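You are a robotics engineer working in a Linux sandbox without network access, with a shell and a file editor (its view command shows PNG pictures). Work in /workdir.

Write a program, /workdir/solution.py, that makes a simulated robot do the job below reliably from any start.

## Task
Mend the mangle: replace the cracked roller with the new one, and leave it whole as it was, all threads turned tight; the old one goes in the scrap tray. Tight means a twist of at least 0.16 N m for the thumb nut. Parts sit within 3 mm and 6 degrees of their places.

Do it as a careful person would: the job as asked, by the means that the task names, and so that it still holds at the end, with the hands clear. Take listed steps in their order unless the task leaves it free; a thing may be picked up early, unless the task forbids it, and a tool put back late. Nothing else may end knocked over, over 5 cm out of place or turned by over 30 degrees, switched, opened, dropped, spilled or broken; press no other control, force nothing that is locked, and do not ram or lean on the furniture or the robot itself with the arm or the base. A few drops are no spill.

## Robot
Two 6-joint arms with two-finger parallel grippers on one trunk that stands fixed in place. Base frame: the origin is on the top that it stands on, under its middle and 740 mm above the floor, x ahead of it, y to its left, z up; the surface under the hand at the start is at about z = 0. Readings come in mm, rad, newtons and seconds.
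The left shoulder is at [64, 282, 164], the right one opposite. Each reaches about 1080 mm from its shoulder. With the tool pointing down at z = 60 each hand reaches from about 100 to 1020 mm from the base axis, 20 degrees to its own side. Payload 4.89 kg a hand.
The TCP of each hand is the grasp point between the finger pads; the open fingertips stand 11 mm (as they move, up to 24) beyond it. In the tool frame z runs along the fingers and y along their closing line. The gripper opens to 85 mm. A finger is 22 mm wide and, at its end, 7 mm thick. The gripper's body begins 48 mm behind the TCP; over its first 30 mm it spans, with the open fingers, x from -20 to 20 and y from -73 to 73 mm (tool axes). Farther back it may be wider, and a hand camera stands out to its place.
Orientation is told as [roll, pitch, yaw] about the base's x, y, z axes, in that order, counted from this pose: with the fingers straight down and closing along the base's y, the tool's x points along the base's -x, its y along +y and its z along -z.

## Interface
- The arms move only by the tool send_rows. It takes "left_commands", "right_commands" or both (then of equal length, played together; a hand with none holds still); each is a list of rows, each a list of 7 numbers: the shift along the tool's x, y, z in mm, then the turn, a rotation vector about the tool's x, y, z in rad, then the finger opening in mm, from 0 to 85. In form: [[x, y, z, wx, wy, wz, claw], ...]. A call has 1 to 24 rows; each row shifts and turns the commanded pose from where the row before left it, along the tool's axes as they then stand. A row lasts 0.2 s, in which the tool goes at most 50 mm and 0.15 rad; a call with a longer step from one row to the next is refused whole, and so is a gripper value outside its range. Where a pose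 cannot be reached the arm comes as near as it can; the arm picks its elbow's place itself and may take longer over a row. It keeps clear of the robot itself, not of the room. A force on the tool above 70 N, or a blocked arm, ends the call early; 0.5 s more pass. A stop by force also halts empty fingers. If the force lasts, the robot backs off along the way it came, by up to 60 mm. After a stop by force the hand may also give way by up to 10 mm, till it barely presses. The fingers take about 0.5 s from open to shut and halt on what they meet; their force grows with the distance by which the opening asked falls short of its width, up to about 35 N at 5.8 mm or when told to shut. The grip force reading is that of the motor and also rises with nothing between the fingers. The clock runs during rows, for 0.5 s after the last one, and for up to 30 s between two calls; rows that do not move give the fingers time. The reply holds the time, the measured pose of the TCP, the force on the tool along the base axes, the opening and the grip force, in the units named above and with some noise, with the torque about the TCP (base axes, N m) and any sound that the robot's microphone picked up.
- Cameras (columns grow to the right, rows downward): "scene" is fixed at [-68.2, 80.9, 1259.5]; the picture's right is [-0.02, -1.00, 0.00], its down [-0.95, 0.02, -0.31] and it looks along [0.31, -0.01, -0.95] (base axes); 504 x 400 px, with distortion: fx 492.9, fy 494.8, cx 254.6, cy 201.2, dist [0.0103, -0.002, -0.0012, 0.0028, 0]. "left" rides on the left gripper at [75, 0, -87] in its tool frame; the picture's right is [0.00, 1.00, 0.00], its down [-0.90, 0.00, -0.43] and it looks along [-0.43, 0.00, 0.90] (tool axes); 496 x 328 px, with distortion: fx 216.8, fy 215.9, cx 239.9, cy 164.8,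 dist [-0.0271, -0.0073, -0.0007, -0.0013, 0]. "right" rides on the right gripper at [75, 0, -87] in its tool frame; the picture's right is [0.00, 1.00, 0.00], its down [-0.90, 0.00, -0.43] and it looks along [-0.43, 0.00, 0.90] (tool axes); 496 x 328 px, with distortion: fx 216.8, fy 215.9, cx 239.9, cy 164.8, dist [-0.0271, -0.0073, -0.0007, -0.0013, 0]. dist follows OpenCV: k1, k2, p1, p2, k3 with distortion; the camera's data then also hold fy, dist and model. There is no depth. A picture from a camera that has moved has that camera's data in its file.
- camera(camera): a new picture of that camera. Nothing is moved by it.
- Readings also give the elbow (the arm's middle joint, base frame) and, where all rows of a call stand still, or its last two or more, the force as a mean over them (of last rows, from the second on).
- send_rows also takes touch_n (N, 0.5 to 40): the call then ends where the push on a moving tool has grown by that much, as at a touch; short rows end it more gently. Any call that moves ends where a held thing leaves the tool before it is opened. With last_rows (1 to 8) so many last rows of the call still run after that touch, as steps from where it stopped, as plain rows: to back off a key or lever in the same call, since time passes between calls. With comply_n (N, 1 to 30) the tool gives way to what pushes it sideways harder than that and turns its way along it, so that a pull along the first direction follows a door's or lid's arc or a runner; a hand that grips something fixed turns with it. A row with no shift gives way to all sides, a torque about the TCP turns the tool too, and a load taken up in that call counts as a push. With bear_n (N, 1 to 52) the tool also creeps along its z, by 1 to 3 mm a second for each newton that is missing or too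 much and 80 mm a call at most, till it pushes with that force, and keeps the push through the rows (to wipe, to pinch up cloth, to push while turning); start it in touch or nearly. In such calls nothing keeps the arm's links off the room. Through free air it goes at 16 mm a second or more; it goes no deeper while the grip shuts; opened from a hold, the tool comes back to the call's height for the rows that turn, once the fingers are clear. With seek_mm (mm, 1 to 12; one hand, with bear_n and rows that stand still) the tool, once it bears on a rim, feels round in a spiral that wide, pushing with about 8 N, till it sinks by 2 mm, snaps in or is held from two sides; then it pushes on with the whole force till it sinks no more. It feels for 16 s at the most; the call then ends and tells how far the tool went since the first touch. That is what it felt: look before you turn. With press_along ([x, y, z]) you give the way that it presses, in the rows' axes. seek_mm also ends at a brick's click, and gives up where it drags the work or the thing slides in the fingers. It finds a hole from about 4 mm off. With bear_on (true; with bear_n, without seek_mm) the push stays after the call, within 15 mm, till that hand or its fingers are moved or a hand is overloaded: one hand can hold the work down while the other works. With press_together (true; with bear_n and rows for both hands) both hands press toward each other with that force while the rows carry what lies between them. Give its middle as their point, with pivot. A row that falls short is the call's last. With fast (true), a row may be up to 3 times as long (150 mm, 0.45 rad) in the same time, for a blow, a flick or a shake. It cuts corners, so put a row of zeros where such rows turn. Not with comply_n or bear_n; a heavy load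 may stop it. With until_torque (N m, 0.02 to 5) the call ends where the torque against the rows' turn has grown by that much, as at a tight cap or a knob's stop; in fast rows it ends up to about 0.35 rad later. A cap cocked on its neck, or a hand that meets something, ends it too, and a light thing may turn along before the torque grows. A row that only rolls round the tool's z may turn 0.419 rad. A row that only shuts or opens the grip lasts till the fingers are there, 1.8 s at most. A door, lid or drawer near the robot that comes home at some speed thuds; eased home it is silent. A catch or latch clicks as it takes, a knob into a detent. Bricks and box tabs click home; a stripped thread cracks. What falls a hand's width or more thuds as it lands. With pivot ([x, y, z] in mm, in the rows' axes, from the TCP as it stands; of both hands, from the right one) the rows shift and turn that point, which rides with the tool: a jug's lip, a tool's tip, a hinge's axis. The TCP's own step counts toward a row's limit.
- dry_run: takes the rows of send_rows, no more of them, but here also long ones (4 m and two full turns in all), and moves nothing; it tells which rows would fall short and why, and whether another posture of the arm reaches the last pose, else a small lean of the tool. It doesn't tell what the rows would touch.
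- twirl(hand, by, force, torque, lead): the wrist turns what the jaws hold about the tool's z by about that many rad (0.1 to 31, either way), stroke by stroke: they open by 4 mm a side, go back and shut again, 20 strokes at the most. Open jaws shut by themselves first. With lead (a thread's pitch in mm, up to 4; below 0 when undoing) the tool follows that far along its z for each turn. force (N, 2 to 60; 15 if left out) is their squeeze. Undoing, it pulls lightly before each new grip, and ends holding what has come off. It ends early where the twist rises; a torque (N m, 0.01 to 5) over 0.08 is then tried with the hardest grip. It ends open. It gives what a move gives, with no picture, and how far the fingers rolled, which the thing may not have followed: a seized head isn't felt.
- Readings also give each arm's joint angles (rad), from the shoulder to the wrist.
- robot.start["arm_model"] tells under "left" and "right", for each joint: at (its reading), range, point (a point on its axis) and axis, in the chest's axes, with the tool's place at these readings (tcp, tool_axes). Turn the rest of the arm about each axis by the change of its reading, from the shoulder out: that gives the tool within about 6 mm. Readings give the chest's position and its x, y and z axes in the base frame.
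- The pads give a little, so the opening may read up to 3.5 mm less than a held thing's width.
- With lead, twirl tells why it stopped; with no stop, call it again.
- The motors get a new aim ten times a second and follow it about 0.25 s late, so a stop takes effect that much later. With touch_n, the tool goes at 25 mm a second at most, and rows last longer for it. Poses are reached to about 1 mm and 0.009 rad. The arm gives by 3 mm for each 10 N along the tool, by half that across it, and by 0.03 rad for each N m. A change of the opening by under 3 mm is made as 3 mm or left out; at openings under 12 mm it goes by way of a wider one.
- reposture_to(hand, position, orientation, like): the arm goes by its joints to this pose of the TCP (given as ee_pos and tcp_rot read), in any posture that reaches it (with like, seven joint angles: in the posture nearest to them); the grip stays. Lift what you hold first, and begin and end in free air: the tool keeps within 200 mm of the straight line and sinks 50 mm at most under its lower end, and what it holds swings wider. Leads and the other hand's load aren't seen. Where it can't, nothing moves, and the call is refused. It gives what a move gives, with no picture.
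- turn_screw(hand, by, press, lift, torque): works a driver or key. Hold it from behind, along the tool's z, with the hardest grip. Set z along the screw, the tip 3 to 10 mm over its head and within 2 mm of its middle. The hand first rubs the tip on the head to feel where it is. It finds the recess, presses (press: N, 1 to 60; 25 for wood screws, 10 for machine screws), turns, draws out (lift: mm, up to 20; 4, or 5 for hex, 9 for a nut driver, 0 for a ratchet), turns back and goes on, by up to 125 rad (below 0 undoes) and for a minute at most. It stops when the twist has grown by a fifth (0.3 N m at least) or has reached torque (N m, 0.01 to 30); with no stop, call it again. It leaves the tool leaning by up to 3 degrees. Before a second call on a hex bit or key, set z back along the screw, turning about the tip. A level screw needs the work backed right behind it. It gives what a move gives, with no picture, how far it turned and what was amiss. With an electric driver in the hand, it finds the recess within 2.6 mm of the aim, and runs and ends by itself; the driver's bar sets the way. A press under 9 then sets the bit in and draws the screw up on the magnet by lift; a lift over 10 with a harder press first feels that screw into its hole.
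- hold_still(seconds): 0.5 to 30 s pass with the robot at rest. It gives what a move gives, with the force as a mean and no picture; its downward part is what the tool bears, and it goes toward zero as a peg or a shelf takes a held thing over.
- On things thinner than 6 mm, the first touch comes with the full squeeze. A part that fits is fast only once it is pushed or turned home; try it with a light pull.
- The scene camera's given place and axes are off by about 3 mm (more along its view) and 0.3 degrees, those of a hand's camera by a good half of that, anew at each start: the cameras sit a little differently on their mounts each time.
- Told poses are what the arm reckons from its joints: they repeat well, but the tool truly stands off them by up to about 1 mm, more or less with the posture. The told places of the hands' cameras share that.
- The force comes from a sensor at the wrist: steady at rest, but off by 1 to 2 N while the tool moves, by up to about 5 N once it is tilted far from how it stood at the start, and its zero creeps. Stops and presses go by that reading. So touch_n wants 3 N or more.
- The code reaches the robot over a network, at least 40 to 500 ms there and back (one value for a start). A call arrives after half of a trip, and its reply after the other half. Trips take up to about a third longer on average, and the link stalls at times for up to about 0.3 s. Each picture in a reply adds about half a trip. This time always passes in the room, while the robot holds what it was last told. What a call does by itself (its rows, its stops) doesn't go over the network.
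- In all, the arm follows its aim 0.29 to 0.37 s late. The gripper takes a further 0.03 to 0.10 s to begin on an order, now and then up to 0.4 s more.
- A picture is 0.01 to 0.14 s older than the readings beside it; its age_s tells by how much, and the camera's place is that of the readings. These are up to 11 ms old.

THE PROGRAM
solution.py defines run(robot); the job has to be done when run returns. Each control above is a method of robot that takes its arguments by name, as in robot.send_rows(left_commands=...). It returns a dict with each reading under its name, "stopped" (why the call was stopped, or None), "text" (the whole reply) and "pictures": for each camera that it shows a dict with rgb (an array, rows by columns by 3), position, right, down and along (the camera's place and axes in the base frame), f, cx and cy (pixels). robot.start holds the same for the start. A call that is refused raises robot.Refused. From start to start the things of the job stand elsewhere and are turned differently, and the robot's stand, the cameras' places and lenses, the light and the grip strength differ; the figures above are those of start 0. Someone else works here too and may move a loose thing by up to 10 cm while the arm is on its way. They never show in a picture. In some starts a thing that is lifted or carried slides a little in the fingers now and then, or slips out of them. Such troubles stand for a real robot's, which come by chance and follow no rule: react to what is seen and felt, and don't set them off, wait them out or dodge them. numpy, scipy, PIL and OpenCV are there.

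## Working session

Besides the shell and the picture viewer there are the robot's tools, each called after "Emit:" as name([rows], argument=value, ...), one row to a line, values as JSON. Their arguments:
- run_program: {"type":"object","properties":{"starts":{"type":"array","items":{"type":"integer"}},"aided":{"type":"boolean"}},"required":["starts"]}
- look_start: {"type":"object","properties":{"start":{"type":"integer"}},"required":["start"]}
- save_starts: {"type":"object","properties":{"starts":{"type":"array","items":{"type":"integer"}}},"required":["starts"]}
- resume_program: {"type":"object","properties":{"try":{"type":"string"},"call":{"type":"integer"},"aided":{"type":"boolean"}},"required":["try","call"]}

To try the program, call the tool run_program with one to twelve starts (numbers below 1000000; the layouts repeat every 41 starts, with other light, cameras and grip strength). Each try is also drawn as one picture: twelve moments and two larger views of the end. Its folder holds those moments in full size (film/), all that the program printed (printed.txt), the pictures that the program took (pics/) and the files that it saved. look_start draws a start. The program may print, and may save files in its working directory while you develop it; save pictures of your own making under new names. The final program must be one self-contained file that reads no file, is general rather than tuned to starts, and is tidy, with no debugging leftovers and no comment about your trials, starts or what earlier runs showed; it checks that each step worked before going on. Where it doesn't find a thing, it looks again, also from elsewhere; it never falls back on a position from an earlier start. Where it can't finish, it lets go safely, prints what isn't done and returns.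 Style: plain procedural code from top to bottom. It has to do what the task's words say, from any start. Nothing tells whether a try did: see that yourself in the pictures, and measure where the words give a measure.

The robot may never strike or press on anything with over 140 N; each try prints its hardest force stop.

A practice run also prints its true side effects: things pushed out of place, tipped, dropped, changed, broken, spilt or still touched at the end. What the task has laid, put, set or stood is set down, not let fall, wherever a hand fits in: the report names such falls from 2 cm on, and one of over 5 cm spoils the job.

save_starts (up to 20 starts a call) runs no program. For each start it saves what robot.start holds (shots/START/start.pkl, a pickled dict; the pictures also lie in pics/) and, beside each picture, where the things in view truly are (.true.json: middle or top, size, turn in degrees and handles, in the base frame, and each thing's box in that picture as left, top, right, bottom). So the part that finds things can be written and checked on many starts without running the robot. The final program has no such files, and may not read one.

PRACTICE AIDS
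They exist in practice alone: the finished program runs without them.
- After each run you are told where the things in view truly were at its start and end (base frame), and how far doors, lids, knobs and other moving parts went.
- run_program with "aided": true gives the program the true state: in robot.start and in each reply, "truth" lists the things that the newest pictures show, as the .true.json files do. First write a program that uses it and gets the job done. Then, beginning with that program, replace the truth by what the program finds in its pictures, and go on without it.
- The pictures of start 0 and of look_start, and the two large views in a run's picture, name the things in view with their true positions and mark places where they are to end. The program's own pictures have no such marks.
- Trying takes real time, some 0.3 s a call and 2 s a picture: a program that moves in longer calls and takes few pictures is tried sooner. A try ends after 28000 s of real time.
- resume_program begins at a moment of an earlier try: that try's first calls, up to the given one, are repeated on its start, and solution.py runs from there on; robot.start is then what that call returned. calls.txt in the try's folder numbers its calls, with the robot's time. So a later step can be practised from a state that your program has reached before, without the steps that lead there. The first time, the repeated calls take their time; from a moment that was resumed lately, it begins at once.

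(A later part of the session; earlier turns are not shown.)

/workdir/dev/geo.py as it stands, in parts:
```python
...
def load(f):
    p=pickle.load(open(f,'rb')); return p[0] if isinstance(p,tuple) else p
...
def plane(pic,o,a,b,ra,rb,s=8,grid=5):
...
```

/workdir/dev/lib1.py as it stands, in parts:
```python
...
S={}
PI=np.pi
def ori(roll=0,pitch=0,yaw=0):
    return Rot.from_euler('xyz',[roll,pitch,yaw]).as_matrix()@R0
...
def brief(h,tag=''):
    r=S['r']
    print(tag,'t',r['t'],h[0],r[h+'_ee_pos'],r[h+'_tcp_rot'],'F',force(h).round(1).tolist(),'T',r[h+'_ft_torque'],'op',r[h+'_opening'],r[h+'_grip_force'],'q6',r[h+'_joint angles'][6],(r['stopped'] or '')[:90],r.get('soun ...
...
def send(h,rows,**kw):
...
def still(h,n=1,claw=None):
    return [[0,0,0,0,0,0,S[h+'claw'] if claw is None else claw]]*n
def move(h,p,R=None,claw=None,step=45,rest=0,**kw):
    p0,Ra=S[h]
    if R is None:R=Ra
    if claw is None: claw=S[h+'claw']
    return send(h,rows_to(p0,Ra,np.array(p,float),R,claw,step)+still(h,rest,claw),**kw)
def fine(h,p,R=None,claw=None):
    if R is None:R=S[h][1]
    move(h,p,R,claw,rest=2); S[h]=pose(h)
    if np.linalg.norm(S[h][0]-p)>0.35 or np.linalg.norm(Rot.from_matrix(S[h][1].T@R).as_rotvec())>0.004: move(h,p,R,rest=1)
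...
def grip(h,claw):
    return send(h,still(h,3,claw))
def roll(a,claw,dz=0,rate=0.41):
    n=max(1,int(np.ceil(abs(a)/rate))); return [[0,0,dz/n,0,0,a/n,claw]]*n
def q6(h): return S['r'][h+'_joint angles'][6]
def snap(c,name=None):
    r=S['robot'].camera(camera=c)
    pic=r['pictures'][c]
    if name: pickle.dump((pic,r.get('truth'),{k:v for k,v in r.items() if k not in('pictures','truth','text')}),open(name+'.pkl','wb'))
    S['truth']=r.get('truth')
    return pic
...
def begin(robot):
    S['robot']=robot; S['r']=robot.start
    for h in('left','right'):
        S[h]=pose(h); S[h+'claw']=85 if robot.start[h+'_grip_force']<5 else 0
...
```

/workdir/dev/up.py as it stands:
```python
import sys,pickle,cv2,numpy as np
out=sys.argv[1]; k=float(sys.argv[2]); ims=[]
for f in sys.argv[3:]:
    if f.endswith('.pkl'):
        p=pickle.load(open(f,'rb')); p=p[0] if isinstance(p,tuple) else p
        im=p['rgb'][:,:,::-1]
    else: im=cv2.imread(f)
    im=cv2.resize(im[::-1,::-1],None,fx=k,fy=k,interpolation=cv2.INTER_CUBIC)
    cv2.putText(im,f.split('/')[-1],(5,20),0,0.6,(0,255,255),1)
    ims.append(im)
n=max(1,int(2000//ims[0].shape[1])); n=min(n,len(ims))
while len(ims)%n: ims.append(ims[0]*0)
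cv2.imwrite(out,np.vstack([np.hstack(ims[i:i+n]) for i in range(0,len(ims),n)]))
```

Emit:
resume_program(try="runs/010_start0", call=192, aided=true)

```text
start 0: the program ran to its end; ended at 571 s after 165 calls; force stops 0; side effects: wr nut1 is still touched; picture: runs/011_start0/film.png
truly, at the start (base frame, mm): new roller middle [227.0, 237.0, 21.0], turned 23.0 degrees; bearing block middle [298.0, 150.0, 166.0], turned -90.0 degrees; bearing block middle [298.0, -50.0, 166.0], turned -90.0 degrees; yoke bar middle [297.0, 50.0, 201.0], turned -90.0 degrees; thumb nut middle [298.0, 187.0, 217.0], turned -90.0 degrees; thumb nut middle [298.0, -87.0, 217.0], turned -90.0 degrees; cracked roller middle [299.0, 50.0, 130.0], turned -90.0 degrees; scrap top [318.0, -295.0, 4.0], turned -90.0 degrees; mangle leaflet middle [524.0, 450.0, 133.0], turned -86.0 degrees; cranked lower roller middle [298.0, 31.0, 84.0], turned to 0.0 degrees (shut 0.0, open 360.0)
truly, at the end (base frame, mm): new roller middle [297.0, 50.0, 130.0], turned -90.0 degrees; bearing block middle [299.0, 149.0, 166.0], turned -90.0 degrees; bearing block middle [299.0, -50.0, 166.0], turned -90.0 degrees; yoke bar middle [298.0, 50.0, 205.0], turned -90.0 degrees; thumb nut middle [464.0, -68.0, 8.0], turned -157.0 degrees; thumb nut middle [298.0, -87.0, 225.0], turned -157.0 degrees; cracked roller middle [319.0, -299.0, 25.0], turned 180.0 degrees; scrap top [318.0, -295.0, 4.0], turned -90.0 degrees; cranked lower roller middle [298.0, 31.0, 84.0], turned to 0.4 degrees (shut 0.0, open 360.0); scrap tray middle [318.0, -295.0, 15.0], turned -90.0 degrees; mangle leaflet middle [524.0, 450.0, 133.0], turned -86.0 degrees; roller cradle middle [308.0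, 380.0, 13.0], turned 0.0 degrees
truly, parts that move: cranked lower roller turns from 0 (shut) to 360 (open) degrees: 0 at the start, 0 to 0.4 on the way, 0.4 at the end
 [0.6, -3.7, -0.9] T [0.01, 0.04, -0.02] op 31.8 34.4 q6 -0.73 stopped in row 6 (right hand): the force on the tool changed by as much as was asked; the  
yoke(0, 3) t 514.2 r [298.3, 53.7, 256.6] [-0.003, -0.005, 1.578] F [-0.5, -0.5, 0.6] T [0.34, -0.11, 0.02] op 31.8 34.3 q6 -0.73 stopped in row 4 (right hand): the force on the tool changed by as much as was asked; the  
yoke(0, 0) t 520.4 r [298.1, 50.5, 221.4] [-0.004, -0.016, 1.578] F [0.5, -0.2, 2.4] T [-0.1, 0.05, 0.0] op 31.8 35.1 q6 -0.735 stopped in row 10 (right hand): the force on the tool changed by as much as was asked; the 
    [('yoke bar', [298.0, 50.0, 205.0], -90.0, 2)]
nut t 533.9 r [460.9, -169.3, 27.2] [-0.005, 0.003, -0.005] F [-0.1, 0.3, 0.1] T [0.01, -0.03, 0.01] op 27.8 35.1 q6 0.279  
    [('thumb nut', [464.0, -68.0, 8.0], -157.0, 0), ('thumb nut', [299.0, -87.0, 282.0], -158.0, 0)]
nut(1, 0) t 542.2 r [298.4, -87.2, 244.0] [0.004, 0.003, 0.004] F [-0.2, -0.3, 0.7] T [0.04, 0.02, 0.05] op 27.8 34.6 q6 0.609 stopped in row 6 (right hand): the force on the tool changed by as much as was asked; the  
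nut(2, 0) t 547.0 r [300.8, -86.2, 258.4] [0.005, 0.003, 0.004] F [0.3, -0.4, 0.3] T [0.1, 0.0, 0.03] op 27.8 34.5 q6 0.607 stopped in row 3 (right hand): the force on the tool changed by as much as was asked; the  
nut(3, 0) t 551.5 r [300.7, -86.4, 258.4] [0.005, 0.003, 0.004] F [0.9, 0.0, 0.7] T [0.03, 0.04, 0.03] op 27.8 34.4 q6 0.607 stopped in row 3 (right hand): the force on the tool changed by as much as was asked; the  
nut(0, 1) t 556.1 r [298.6, -85.6, 258.2] [0.005, 0.003, 0.004] F [0.3, 0.3, 0.8] T [-0.03, 0.0, 0.04] op 27.8 34.8 q6 0.611 stopped in row 3 (right hand): the force on the tool changed by as much as was asked; the  
nut(0, 2) t 560.9 r [298.7, -84.7, 258.0] [0.005, 0.003, 0.004] F [0.4, -0.3, 0.7] T [0.07, 0.04, 0.05] op 27.8 35.0 q6 0.614 stopped in row 3 (right hand): the force on the tool changed by as much as was asked; the  
nut(0, 3) t 565.5 r [298.4, -83.8, 258.1] [0.005, 0.003, 0.004] F [0.1, 0.1, 1.2] T [0.04, -0.02, 0.03] op 27.8 35.0 q6 0.616 stopped in row 3 (right hand): the force on the tool changed by as much as was asked; the  
nut(0, 0) t 570.7 r [298.4, -87.2, 243.6] [0.004, 0.003, 0.004] F [-0.5, 0.1, 0.5] T [-0.06, -0.07, 0.03] op 27.8 34.4 q6 0.609 stopped in row 6 (right hand): the force on the tool changed by as much as was asked; the  
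    [('thumb nut', [464.0, -68.0, 8.0], -157.0, 0), ('thumb nut', [298.0, -87.0, 225.0], -157.0, 0)]
```

```bash
cd /workdir; d=$(ls -d runs/*|tail -1); cut -c1-175 $d/printed.txt | head -32; tail -2 $d/calls.txt
```

```text
new t 350.9 l [227.2, 236.9, 30.9] [0.003, 0.0, 0.398] F [-0.8, -0.5, 2.7] T [0.08, -0.25, -0.03] op 41.4 34.6 q6 0.661  
up t 352.5 l [227.6, 237.0, 50.9] [0.003, 0.002, 0.398] F [0.2, -0.6, -3.6] T [0.08, 0.04, 0.0] op 41.4 34.3 q6 0.66  
    [('new roller', [298.0, 49.0, 290.0], -90.0, 1)]
roller(3, 0) t 363.3 l [299.9, 49.7, 171.9] [0.0, 0.0, -1.569] F [-2.6, -0.8, -4.3] T [0.06, 0.07, 0.03] op 41.4 34.6 q6 -0.881 stopped in row 7 (left hand): the force on the 
roller(6, 0) t 368.5 l [303.8, 50.1, 178.9] [-0.002, 0.0, -1.567] F [0.0, -0.6, -3.5] T [0.07, 0.03, -0.03] op 41.4 34.8 q6 -0.888 stopped in row 6 (left hand): the force on t
roller(0, 2) t 375.1 l [298.1, 51.2, 145.8] [0.0, -0.002, -1.567] F [0.6, -1.6, -3.3] T [0.11, 0.07, -0.01] op 41.4 34.7 q6 -0.881 stopped in row 12 (left hand): the force on 
roller(0, 4) t 381.5 l [297.9, 53.4, 160.5] [0.0, -0.002, -1.567] F [0.2, -1.4, -3.8] T [0.05, -0.03, 0.0] op 41.4 34.8 q6 -0.885 stopped in row 9 (left hand): the force on th
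roller(0, 0) t 388.7 l [297.9, 50.1, 139.5] [0.0, -0.002, -1.567] F [-0.3, 0.7, -0.6] T [0.02, -0.01, -0.01] op 41.4 34.7 q6 -0.88 stopped in row 12 (left hand): the force on 
    [('new roller', [297.0, 50.0, 130.0], -90.0, 0)]
block t 405.0 r [480.9, 29.2, 51.1] [0.004, 0.004, 1.576] F [0.2, -0.2, 0.2] T [0.05, -0.07, 0.04] op 31.8 34.4 q6 -0.977  
block(1.5, 0) t 413.6 r [298.6, -49.5, 193.2] [-0.002, 0.0, 1.568] F [-0.5, -0.4, 1.3] T [0.04, -0.07, 0.04] op 31.8 34.9 q6 -0.878 stopped in row 8 (right hand): the force on
block(3, 0) t 418.7 r [300.0, -50.2, 213.8] [0.0, 0.0, 1.568] F [-0.2, 0.4, -0.1] T [-0.05, 0.07, 0.01] op 31.8 34.5 q6 -0.881 stopped in row 4 (right hand): the force on the 
block(5, 0) t 423.2 r [302.9, -49.0, 218.2] [-0.002, 0.0, 1.568] F [-0.8, -0.6, 0.3] T [0.1, -0.08, 0.02] op 31.8 34.7 q6 -0.883 stopped in row 3 (right hand): the force on th
block(0, 1) t 428.9 r [297.8, -49.2, 193.1] [-0.002, 0.002, 1.569] F [0.9, -1.6, 0.9] T [0.0, 0.0, 0.07] op 31.8 34.6 q6 -0.876 stopped in row 8 (right hand): the force on the
block(0, 2) t 434.7 r [298.2, -48.8, 193.2] [-0.002, 0.003, 1.569] F [-0.2, -0.3, 1.8] T [0.02, -0.06, 0.04] op 31.8 34.9 q6 -0.876 stopped in row 8 (right hand): the force on
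block(0, 3) t 439.4 r [298.5, -46.3, 219.0] [-0.003, 0.0, 1.569] F [0.3, -0.8, 0.3] T [0.13, 0.04, 0.03] op 31.8 34.3 q6 -0.873 stopped in row 3 (right hand): the force on the
block(0, 0) t 445.1 r [298.8, -50.0, 193.0] [-0.003, 0.0, 1.569] F [0.2, 0.0, 0.8] T [0.02, 0.04, 0.04] op 31.8 35.4 q6 -0.88 stopped in row 8 (right hand): the force on the t
    [('bearing block', [480.0, 110.0, 27.0], -90.0, 0), ('bearing block', [299.0, -50.0, 166.0], -90.0, 0)]
block t 457.2 r [480.8, 110.1, 50.7] [0.005, -0.006, 1.578] F [0.1, -0.9, -0.1] T [0.13, -0.04, 0.02] op 31.8 33.9 q6 -0.88  
block(0, 0) t 465.8 r [298.1, 150.1, 189.5] [0.002, 0.003, 1.569] F [-0.3, 0.3, 0.9] T [-0.02, -0.04, 0.04] op 31.8 35.0 q6 -0.611 stopped in row 8 (right hand): the force on 
    [('bearing block', [298.0, 150.0, 166.0], -90.0, 1), ('bearing block', [299.0, -50.0, 166.0], -90.0, 1)]
yoke t 478.9 r [559.6, -98.5, 25.8] [0.0, 0.0, 1.569] F [0.0, -0.6, 0.3] T [0.08, 0.03, 0.02] op 31.8 34.6 q6 -1.225  
    [('yoke bar', [298.0, 49.0, 282.0], -90.0, 0)]
yoke(1, 0) t 488.2 r [298.7, 50.0, 232.1] [0.0, -0.002, 1.576] F [0.1, 0.0, 0.9] T [-0.01, 0.02, -0.06] op 31.8 35.1 q6 -0.733 stopped in row 9 (right hand): the force on the 
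yoke(2, 0) t 492.8 r [300.2, 50.3, 241.8] [-0.002, 0.005, 1.577] F [0.7, 1.1, -0.3] T [0.09, 0.06, 0.04] op 31.8 34.5 q6 -0.733 stopped in row 7 (right hand): the force on the
yoke(3, 0) t 498.2 r [301.2, 50.1, 243.5] [-0.003, 0.003, 1.577] F [-0.1, 1.2, -0.7] T [0.0, -0.02, 0.03] op 31.8 35.1 q6 -0.737 stopped in row 7 (right hand): the force on th
yoke(0, 1) t 503.9 r [298.2, 50.3, 235.8] [-0.003, 0.005, 1.576] F [0.0, -0.4, 1.1] T [0.01, -0.05, -0.02] op 31.8 34.7 q6 -0.728 stopped in row 8 (right hand): the force on t
yoke(0, 2) t 509.3 r [298.0, 51.0, 245.8] [-0.004, 0.005, 1.578] F [0.6, -3.7, -0.9] T [0.01, 0.04, -0.02] op 31.8 34.4 q6 -0.73 stopped in row 6 (right hand): the force on th
yoke(0, 3) t 514.2 r [298.3, 53.7, 256.6] [-0.003, -0.005, 1.578] F [-0.5, -0.5, 0.6] T [0.34, -0.11, 0.02] op 31.8 34.3 q6 -0.73 stopped in row 4 (right hand): the force on t
yoke(0, 0) t 520.4 r [298.1, 50.5, 221.4] [-0.004, -0.016, 1.578] F [0.5, -0.2, 2.4] T [-0.1, 0.05, 0.0] op 31.8 35.1 q6 -0.735 stopped in row 10 (right hand): the force on th
    [('yoke bar', [298.0, 50.0, 205.0], -90.0, 2)]
nut t 533.9 r [460.9, -169.3, 27.2] [-0.005, 0.003, -0.005] F [-0.1, 0.3, 0.1] T [0.01, -0.03, 0.01] op 27.8 35.1 q6 0.279  
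356 570.7 s send_rows
357 570.8 s camera
```

```bash
cd /workdir; d=runs/011_start0; ls $d/pics | grep png | tail -6; cat $d/pics/*true* 2>/dev/null | head -c 600; f=$(ls $d/pics/*.png | tail -5); python3 dev/up.py dev/v.png 1.33 $f $d/n3.pkl $d/n1.pkl $d/n0.pkl $d/n4.pkl
```

```text
308_right.png
323_right.png
334_right.png
363_right.png
375_right.png
404_right.png
```

View /workdir/dev/v.png

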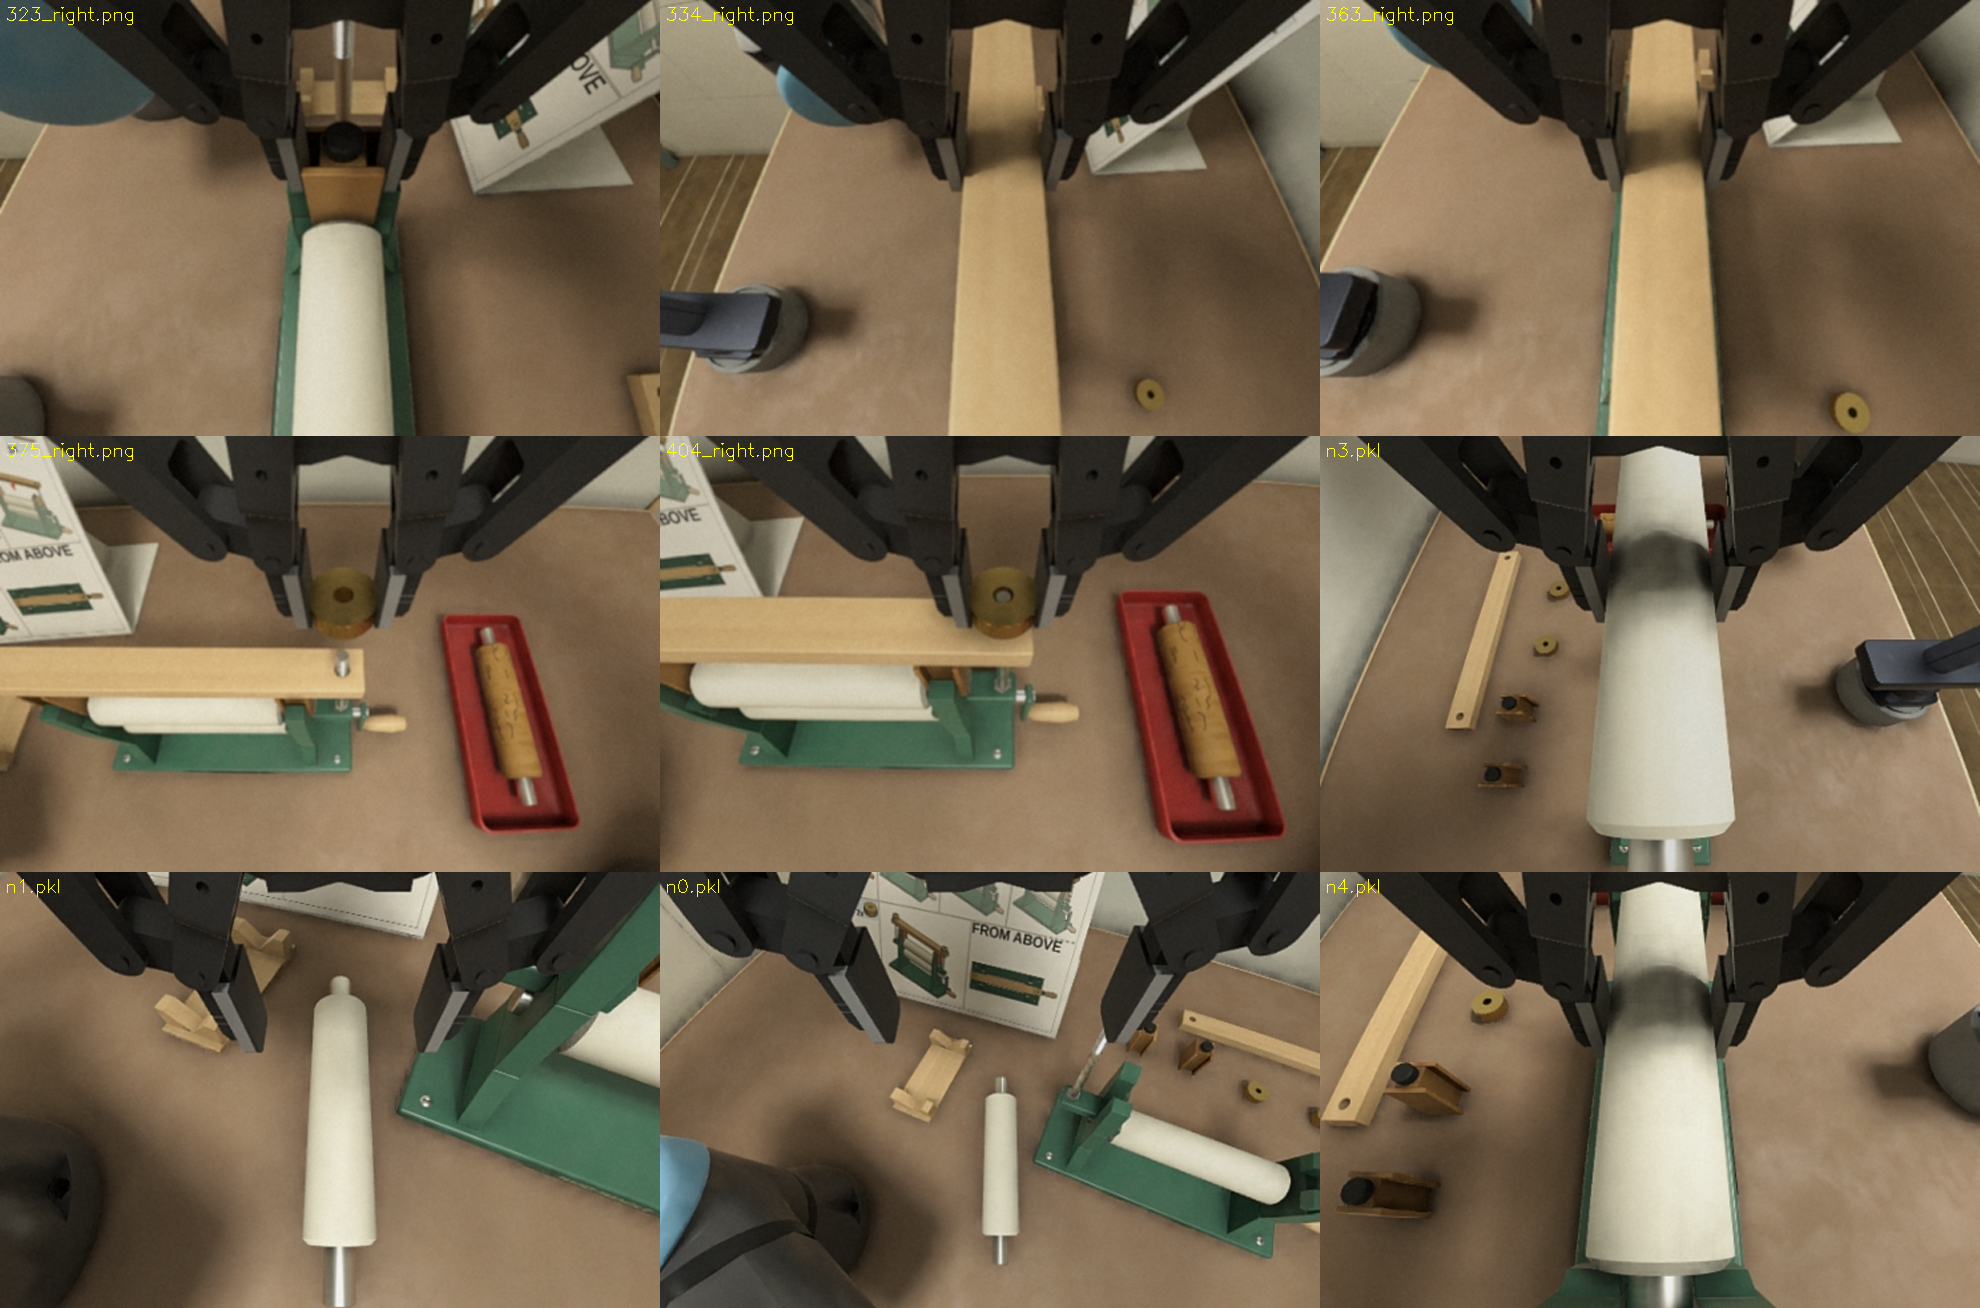

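```bash
cd /workdir; cat dev/lib1.py > solution.py; cat >> solution.py <<'E'
def full(n):
    print('   ',[t for t in S['truth'] if n in t['name']])
def run(robot):
    begin(robot)
    h='right'; Y=ori(0,0,PI/2)
    snap(h); full('yoke')
    grip(h,46); move(h,[298,-87,280]); move(h,[298,50,280],claw=0); 
    for y in (50,-50,150):
        move(h,[298,y,250]); move(h,[298,y,225],step=5,touch_n=10); brief(h,'press'); snap(h); full('yoke'); move(h,[298,y,280])
    move(h,[298,-87,280],claw=46); fine(h,[298.3,-87,244],ori()); send(h,roll(-2.9-q6(h),46)); brief(h)
    for k in range(9):
        a=2.9-q6(h)
        send(h,still(h,1,0)+[[0,0,1.0 if k==0 else 0,0,0,0,0]]); brief(h,'grip')
        if k<6: r=send(h,roll(a,0,a/2/PI*1.25),until_torque=0.15); 
        else: r=send(h,roll(a,0,a/2/PI*1.25,rate=0.1),until_torque=0.15); 
        brief(h,f'turn{k}'); snap(h); full('nut')
        if r['stopped']: print(r['text']); break
        send(h,still(h,1,38)+roll(-5.8,38))
    send(h,still(h,3)); brief(h,'rest')
    for i in range(25):
        r=send(h,roll(0.03,0)+still(h,1)); brief(h,'slow')
        if 'crack' in r['text']: print(r['text']); break
    snap(h); full('nut')
E
```

```text
(no output)
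```

Emit:
resume_program(try="runs/011_start0", call=357, aided=true)

```text
start 0: the program ran to its end; ended at 691 s after 75 calls; force stops 0; side effects: wr nut1 is still touched; picture: runs/012_start0/film.png
truly, at the start (base frame, mm): new roller middle [227.0, 237.0, 21.0], turned 23.0 degrees; bearing block middle [298.0, 150.0, 166.0], turned -90.0 degrees; bearing block middle [298.0, -50.0, 166.0], turned -90.0 degrees; yoke bar middle [297.0, 50.0, 201.0], turned -90.0 degrees; thumb nut middle [298.0, 187.0, 217.0], turned -90.0 degrees; thumb nut middle [298.0, -87.0, 217.0], turned -90.0 degrees; cracked roller middle [299.0, 50.0, 130.0], turned -90.0 degrees; scrap top [318.0, -295.0, 4.0], turned -90.0 degrees; mangle leaflet middle [524.0, 450.0, 133.0], turned -86.0 degrees; cranked lower roller middle [298.0, 31.0, 84.0], turned to 0.0 degrees (shut 0.0, open 360.0)
truly, at the end (base frame, mm): new roller middle [298.0, 50.0, 130.0], turned -90.0 degrees; bearing block middle [298.0, 150.0, 166.0], turned -90.0 degrees; bearing block middle [298.0, -50.0, 166.0], turned -90.0 degrees; yoke bar middle [298.0, 49.0, 201.0], turned -90.0 degrees; thumb nut middle [464.0, -68.0, 8.0], turned -157.0 degrees; thumb nut middle [298.0, -87.0, 217.0], turned -159.0 degrees; cracked roller middle [319.0, -299.0, 25.0], turned 180.0 degrees; scrap top [318.0, -295.0, 4.0], turned -90.0 degrees; cranked lower roller middle [298.0, 31.0, 84.0], turned to 0.4 degrees (shut 0.0, open 360.0); scrap tray middle [318.0, -295.0, 15.0], turned -90.0 degrees; mangle leaflet middle [524.0, 450.0, 133.0], turned -86.0 degrees; roller cradle middle [308.0, 380.0, 13.0], turned 0.0 degrees
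truly, parts that move: cranked lower roller turns from 0 (shut) to 360 (open) degrees: 0 at the start, 0 to 0.4 on the way, 0.4 at the end
2, -0.9, 0.4] T [0.05, 0.09, 0.61] op 28.9 34.7 q6 -0.026  
slow t 671.1 r [298.0, -87.1, 233.4] [0.002, 0.0, 0.611] F [0.3, -0.8, 0.5] T [0.05, -0.02, 0.59] op 28.9 35.3 q6 0.005  
slow t 672.2 r [298.0, -87.1, 233.3] [0.0, 0.0, 0.578] F [1.1, -0.9, 0.1] T [0.08, 0.07, 0.54] op 29.2 34.6 q6 0.038  
slow t 673.3 r [298.0, -87.0, 233.3] [0.0, 0.0, 0.546] F [0.6, -0.7, 0.3] T [0.06, 0.02, 0.52] op 29.2 35.3 q6 0.072  
slow t 674.4 r [298.1, -87.0, 233.3] [0.0, 0.0, 0.515] F [0.4, -0.3, 0.4] T [0.0, -0.02, 0.48] op 29.6 35.5 q6 0.101  
slow t 676.4 r [298.0, -87.1, 233.3] [0.0, 0.0, 0.483] F [0.1, -1.1, 0.3] T [0.08, 0.05, 0.43] op 29.6 34.4 q6 0.133  
slow t 677.5 r [298.0, -87.0, 233.3] [0.0, 0.0, 0.451] F [0.8, -0.4, 0.6] T [0.02, 0.06, 0.43] op 29.6 34.4 q6 0.166  
slow t 678.6 r [298.0, -87.0, 233.3] [0.0, 0.0, 0.423] F [0.7, -0.3, -0.2] T [0.02, 0.07, 0.39] op 29.6 34.8 q6 0.194  
slow t 679.8 r [298.0, -87.0, 233.3] [0.0, 0.0, 0.39] F [-0.1, -0.5, 0.3] T [0.04, -0.06, 0.36] op 30.0 35.0 q6 0.227  
slow t 680.9 r [298.0, -87.0, 233.3] [0.0, 0.0, 0.363] F [0.7, -1.0, 0.0] T [0.1, 0.07, 0.31] op 30.0 34.9 q6 0.253  
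slow t 682.0 r [298.0, -87.0, 233.3] [0.0, 0.0, 0.332] F [1.0, -1.1, -0.4] T [0.12, 0.1, 0.31] op 30.0 35.3 q6 0.284  
slow t 683.1 r [298.0, -87.0, 233.3] [0.0, 0.0, 0.3] F [0.0, -0.8, -0.3] T [0.1, -0.02, 0.26] op 29.6 34.8 q6 0.318  
slow t 684.2 r [297.9, -87.0, 233.3] [0.0, 0.0, 0.271] F [0.2, -0.4, 0.2] T [0.04, 0.03, 0.24] op 29.6 35.0 q6 0.346  
slow t 685.3 r [297.9, -87.0, 233.3] [0.0, 0.002, 0.237] F [0.4, -0.6, 0.1] T [0.05, 0.09, 0.21] op 29.6 34.9 q6 0.379  
slow t 686.4 r [298.0, -87.0, 233.3] [0.0, 0.002, 0.204] F [0.9, -0.6, 0.1] T [0.1, 0.05, 0.16] op 29.6 35.0 q6 0.412  
slow t 687.5 r [297.9, -87.0, 233.4] [0.0, 0.002, 0.171] F [0.3, -0.8, 0.0] T [0.12, 0.05, 0.13] op 29.2 34.8 q6 0.445  
slow t 688.6 r [297.9, -87.0, 233.4] [0.0, 0.002, 0.143] F [-0.6, -0.8, 0.7] T [0.11, -0.08, 0.1] op 29.2 34.1 q6 0.475  
slow t 689.8 r [297.9, -87.0, 233.4] [0.0, 0.002, 0.111] F [-0.3, -0.2, 0.3] T [0.03, -0.03, 0.07] op 28.9 34.6 q6 0.504  
slow t 690.8 r [297.9, -87.0, 233.4] [0.0, 0.002, 0.084] F [-0.1, -0.6, 0.0] T [0.1, -0.01, 0.04] op 28.9 34.5 q6 0.532  
    [{'name': 'thumb nut', 'centre': [464.0, -68.0, 8.0], 'size': [30.0, 30.0, 16.0], 'yaw': -157.0, 'tilt': 0, 'foot_top_z': [0.0, 16.0]}, {'name': 'thumb nut', 'centre': [298.0, -87.0, 217.0], 'size': [30.0, 30.0, 16.0], 'yaw': -159.0, 'tilt': 0, 'foot_top_z': [209.0, 225.0]}]
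```

```bash
cd /workdir; d=$(ls -d runs/*|tail -1); grep -v -E '^(left_|chest|right_(joint|elbow|grip|wrist))' $d/printed.txt | cut -c1-260 | head -50; tail -2 $d/calls.txt
```

```text
    [{'name': 'yoke bar', 'centre': [297.0, 49.0, 201.0], 'size': [304.0, 32.0, 16.0], 'yaw': -90.0, 'tilt': 2, 'foot_top_z': [192.0, 209.0]}]
press t 577.7 r [297.0, 50.2, 232.4] [0.002, -0.005, 0.007] F [0.0, -0.5, 1.1] T [0.08, -0.04, 0.04] op 0.0 27.8 q6 0.841 stopped in row 5 (right hand): the force on the tool changed by as much as was asked; the  
    [{'name': 'yoke bar', 'centre': [298.0, 49.0, 201.0], 'size': [304.0, 32.0, 16.0], 'yaw': -90.0, 'tilt': 1, 'foot_top_z': [192.0, 209.0]}]
press t 582.1 r [297.1, -50.4, 232.4] [0.0, -0.002, 0.005] F [0.5, 0.0, 2.0] T [0.0, -0.03, 0.03] op 0.0 24.9 q6 0.686 stopped in row 5 (right hand): the force on the tool changed by as much as was asked; the  
    [{'name': 'yoke bar', 'centre': [298.0, 49.0, 201.0], 'size': [304.0, 32.0, 16.0], 'yaw': -90.0, 'tilt': 1, 'foot_top_z': [192.0, 209.0]}]
press t 587.0 r [298.6, 150.0, 232.6] [0.0, -0.002, 0.005] F [1.0, -0.5, 1.3] T [0.04, 0.05, 0.03] op 0.0 24.7 q6 0.951 stopped in row 5 (right hand): the force on the tool changed by as much as was asked; the  
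    [{'name': 'yoke bar', 'centre': [297.0, 49.0, 201.0], 'size': [304.0, 32.0, 16.0], 'yaw': -90.0, 'tilt': 0, 'foot_top_z': [193.0, 209.0]}]
 t 595.1 r [298.2, -87.0, 243.7] [0.003, -0.007, -2.768] F [0.2, -0.3, -0.5] T [0.04, 0.01, 0.04] op 45.5 0.2 q6 -2.897  
grip t 596.4 r [298.2, -86.9, 243.8] [0.002, -0.007, -2.772] F [-0.5, -0.8, 2.2] T [0.1, -0.02, 0.04] op 30.0 34.8 q6 -2.896  
turn0 t 600.1 r [298.3, -87.1, 242.7] [-0.002, 0.0, -2.29] F [-0.5, -0.7, 2.6] T [0.06, -0.14, 0.07] op 30.0 34.3 q6 2.904  
    [{'name': 'thumb nut', 'centre': [464.0, -68.0, 8.0], 'size': [30.0, 30.0, 16.0], 'yaw': -157.0, 'tilt': 0, 'foot_top_z': [0.0, 16.0]}, {'name': 'thumb nut', 'centre': [298.0, -87.0, 224.0], 'size': [30.0, 30.0, 16.0], 'yaw': -130.0, 'tilt': 0, 'foot_top_z
grip t 605.7 r [298.3, -86.9, 241.3] [0.0, -0.004, -2.768] F [0.4, -0.7, 0.0] T [0.13, 0.04, 0.05] op 28.9 34.5 q6 -2.899  
turn1 t 609.4 r [298.3, -87.1, 240.1] [-0.002, -0.002, -2.292] F [0.1, -0.6, -0.2] T [0.07, -0.02, 0.05] op 27.8 34.5 q6 2.908  
    [{'name': 'thumb nut', 'centre': [464.0, -68.0, 8.0], 'size': [30.0, 30.0, 16.0], 'yaw': -157.0, 'tilt': 0, 'foot_top_z': [0.0, 16.0]}, {'name': 'thumb nut', 'centre': [298.0, -87.0, 223.0], 'size': [30.0, 30.0, 16.0], 'yaw': -109.0, 'tilt': 0, 'foot_top_z
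grip t 615.0 r [298.3, -87.0, 239.8] [0.0, -0.005, -2.773] F [0.8, -0.9, -0.1] T [0.07, 0.05, 0.02] op 30.0 35.0 q6 -2.894  
turn2 t 619.1 r [298.4, -87.1, 238.8] [-0.002, 0.0, -2.288] F [-0.6, 0.0, -0.2] T [-0.03, -0.23, 0.04] op 30.0 34.6 q6 2.902  
    [{'name': 'thumb nut', 'centre': [464.0, -68.0, 8.0], 'size': [30.0, 30.0, 16.0], 'yaw': -157.0, 'tilt': 0, 'foot_top_z': [0.0, 16.0]}, {'name': 'thumb nut', 'centre': [298.0, -87.0, 221.0], 'size': [30.0, 30.0, 16.0], 'yaw': -81.0, 'tilt': 0, 'foot_top_z'
grip t 624.7 r [298.4, -87.0, 238.4] [0.002, -0.003, -2.77] F [0.2, -0.5, -0.1] T [0.06, -0.01, 0.03] op 29.2 34.5 q6 -2.897  
turn3 t 628.4 r [298.3, -86.9, 237.0] [0.0, 0.0, -2.281] F [0.0, -0.3, 0.1] T [0.02, 0.01, 0.06] op 29.2 35.2 q6 2.897  
    [{'name': 'thumb nut', 'centre': [464.0, -68.0, 8.0], 'size': [30.0, 30.0, 16.0], 'yaw': -157.0, 'tilt': 0, 'foot_top_z': [0.0, 16.0]}, {'name': 'thumb nut', 'centre': [298.0, -87.0, 220.0], 'size': [30.0, 30.0, 16.0], 'yaw': -53.0, 'tilt': 0, 'foot_top_z'
grip t 634.0 r [298.4, -86.8, 236.7] [0.0, -0.004, -2.766] F [0.6, -0.7, -0.5] T [0.0, -0.01, 0.0] op 28.9 34.3 q6 -2.901  
turn4 t 638.9 r [298.2, -86.9, 235.3] [0.0, 0.0, -2.285] F [0.1, -0.2, -0.4] T [0.01, 0.02, 0.05] op 27.8 34.9 q6 2.901  
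    [{'name': 'thumb nut', 'centre': [464.0, -68.0, 8.0], 'size': [30.0, 30.0, 16.0], 'yaw': -157.0, 'tilt': 0, 'foot_top_z': [0.0, 16.0]}, {'name': 'thumb nut', 'centre': [298.0, -87.0, 219.0], 'size': [30.0, 30.0, 16.0], 'yaw': -19.0, 'tilt': 0, 'foot_top_z'
grip t 644.5 r [298.4, -86.8, 235.5] [0.0, -0.009, -2.773] F [0.3, -0.7, 0.9] T [0.06, -0.01, 0.03] op 29.6 34.7 q6 -2.896  
turn5 t 648.2 r [298.2, -87.1, 234.2] [-0.002, 0.0, -2.287] F [0.2, -0.1, 0.3] T [-0.03, -0.12, 0.06] op 29.6 34.8 q6 2.901  
    [{'name': 'thumb nut', 'centre': [464.0, -68.0, 8.0], 'size': [30.0, 30.0, 16.0], 'yaw': -157.0, 'tilt': 0, 'foot_top_z': [0.0, 16.0]}, {'name': 'thumb nut', 'centre': [298.0, -87.0, 218.0], 'size': [30.0, 30.0, 16.0], 'yaw': 9.0, 'tilt': 0, 'foot_top_z': 
grip t 653.8 r [298.4, -86.9, 234.1] [0.004, -0.002, -2.766] F [0.2, -0.8, 0.3] T [0.11, -0.06, 0.04] op 29.2 35.1 q6 -2.899  
turn6 t 660.9 r [298.0, -87.2, 233.5] [0.004, 0.002, 0.827] F [0.0, 0.0, -0.2] T [0.02, 0.0, 0.01] op 28.9 34.6 q6 -0.213 stopped in row 5 (right hand): the torque grew by the amount asked; the commanded pose is  
    [{'name': 'thumb nut', 'centre': [464.0, -68.0, 8.0], 'size': [30.0, 30.0, 16.0], 'yaw': -157.0, 'tilt': 0, 'foot_top_z': [0.0, 16.0]}, {'name': 'thumb nut', 'centre': [298.0, -87.0, 217.0], 'size': [30.0, 30.0, 16.0], 'yaw': -149.0, 'tilt': 0, 'foot_top_z
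t: 660.9
right_ee_pos: [298.0, -87.2, 233.5]
right_tcp_rot: [0.004, 0.002, 0.827]
right_ft_torque: [0.02, 0.0, 0.01]
right_opening: 28.9
right joints allow a turn about the tool's z of: [3.142, -2.793]
stopped in row 5 (right hand): the torque grew by the amount asked; the commanded pose is now the measured one
rest t 662.3 r [298.0, -87.2, 233.5] [0.003, 0.002, 0.829] F [-0.0, -0.0, -0.1] T [0.0, 0.0, 0.02] op 28.9 35.0 q6 -0.215  
slow t 663.4 r [298.0, -87.2, 233.5] [0.004, 0.002, 0.81] F [-0.3, -1.1, -0.3] T [0.11, -0.06, 0.29] op 28.9 34.4 q6 -0.195  
slow t 664.5 r [298.0, -87.2, 233.5] [0.004, 0.002, 0.784] F [0.3, -0.5, -0.4] T [0.05, 0.02, 0.31] op 28.9 35.1 q6 -0.169  
slow t 665.6 r [298.0, -87.2, 233.5] [0.004, 0.002, 0.752] F [-0.1, -0.3, -0.3] T [-0.01, -0.06, 0.32] op 28.9 34.8 q6 -0.138  
slow t 666.7 r [298.0, -87.2, 233.5] [0.003, 0.002, 0.722] F [0.7, -0.4, 0.1] T [0.01, 0.07, 0.32] op 28.9 34.5 q6 -0.108  
slow t 667.8 r [298.0, -87.1, 233.5] [0.003, 0.002, 0.69] F [0.3, -0.6, 0.3] T [0.05, 0.0, 0.33] op 28.9 34.8 q6 -0.075  
slow t 668.9 r [298.0, -87.1, 233.5] [0.003, 0.002, 0.66] F [1.2, -1.4, 0.2] T [0.16, 0.14, 0.33] op 28.9 34.8 q6 -0.045  
slow t 670.0 r [298.0, -87.1, 233.4] [0.002, 0.0, 0.642] F [1.2, -0.9, 0.4] T [0.05, 0.09, 0.61] op 28.9 34.7 q6 -0.026  
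slow t 671.1 r [298.0, -87.1, 233.4] [0.002, 0.0, 0.611] F [0.3, -0.8, 0.5] T [0.05, -0.02, 0.59] op 28.9 35.3 q6 0.005  
slow t 672.2 r [298.0, -87.1, 233.3] [0.0, 0.0, 0.578] F [1.1, -0.9, 0.1] T [0.08, 0.07, 0.54] op 29.2 34.6 q6 0.038  
slow t 673.3 r [298.0, -87.0, 233.3] [0.0, 0.0, 0.546] F [0.6, -0.7, 0.3] T [0.06, 0.02, 0.52] op 29.2 35.3 q6 0.072  
slow t 674.4 r [298.1, -87.0, 233.3] [0.0, 0.0, 0.515] F [0.4, -0.3, 0.4] T [0.0, -0.02, 0.48] op 29.6 35.5 q6 0.101  
slow t 676.4 r [298.0, -87.1, 233.3] [0.0, 0.0, 0.483] F [0.1, -1.1, 0.3] T [0.08, 0.05, 0.43] op 29.6 34.4 q6 0.133  
slow t 677.5 r [298.0, -87.0, 233.3] [0.0, 0.0, 0.451] F [0.8, -0.4, 0.6] T [0.02, 0.06, 0.43] op 29.6 34.4 q6 0.166  
431 690.8 s send_rows
432 691.0 s camera
```

```bash
cd /workdir; cat > dev/g2.py <<'E'
import sys; sys.path.insert(0,'dev')
from geo import *
X,Y,Z=np.eye(3)
a=plane(load('runs/005_start0/e.pkl'),[298,-57.5,0],X,Z,(-70,70),(-10,200),4,10)
b=plane(load('runs/010_start0/c3.pkl'),[298,50,0],-Y,Z,(-10,220),(30,240),4,10)
c=plane(load('runs/010_start0/c2.pkl'),[298,50,10],-Y,X,(-135,135),(-70,70),3,10)
d=plane(load('runs/011_start0/n1.pkl'),[227,237,21],[np.cos(.4014),np.sin(.4014),0],[-np.sin(.4014),np.cos(.4014),0],(-135,135),(-35,35),3,10)
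e=plane(load('runs/011_start0/n0.pkl'),[308,380,10],X,Y,(-135,135),(-35,35),3,10)
r=np.hstack([a,b]); 
bot=np.hstack([c,np.vstack([d,e])])
W=max(r.shape[1],bot.shape[1])
pad=lambda i:np.pad(i,((0,0),(0,W-i.shape[1]),(0,0)))
cv2.imwrite('dev/v.png',np.vstack([pad(r),pad(bot)]))
E
python3 dev/g2.py
```

```text
(no output)
```

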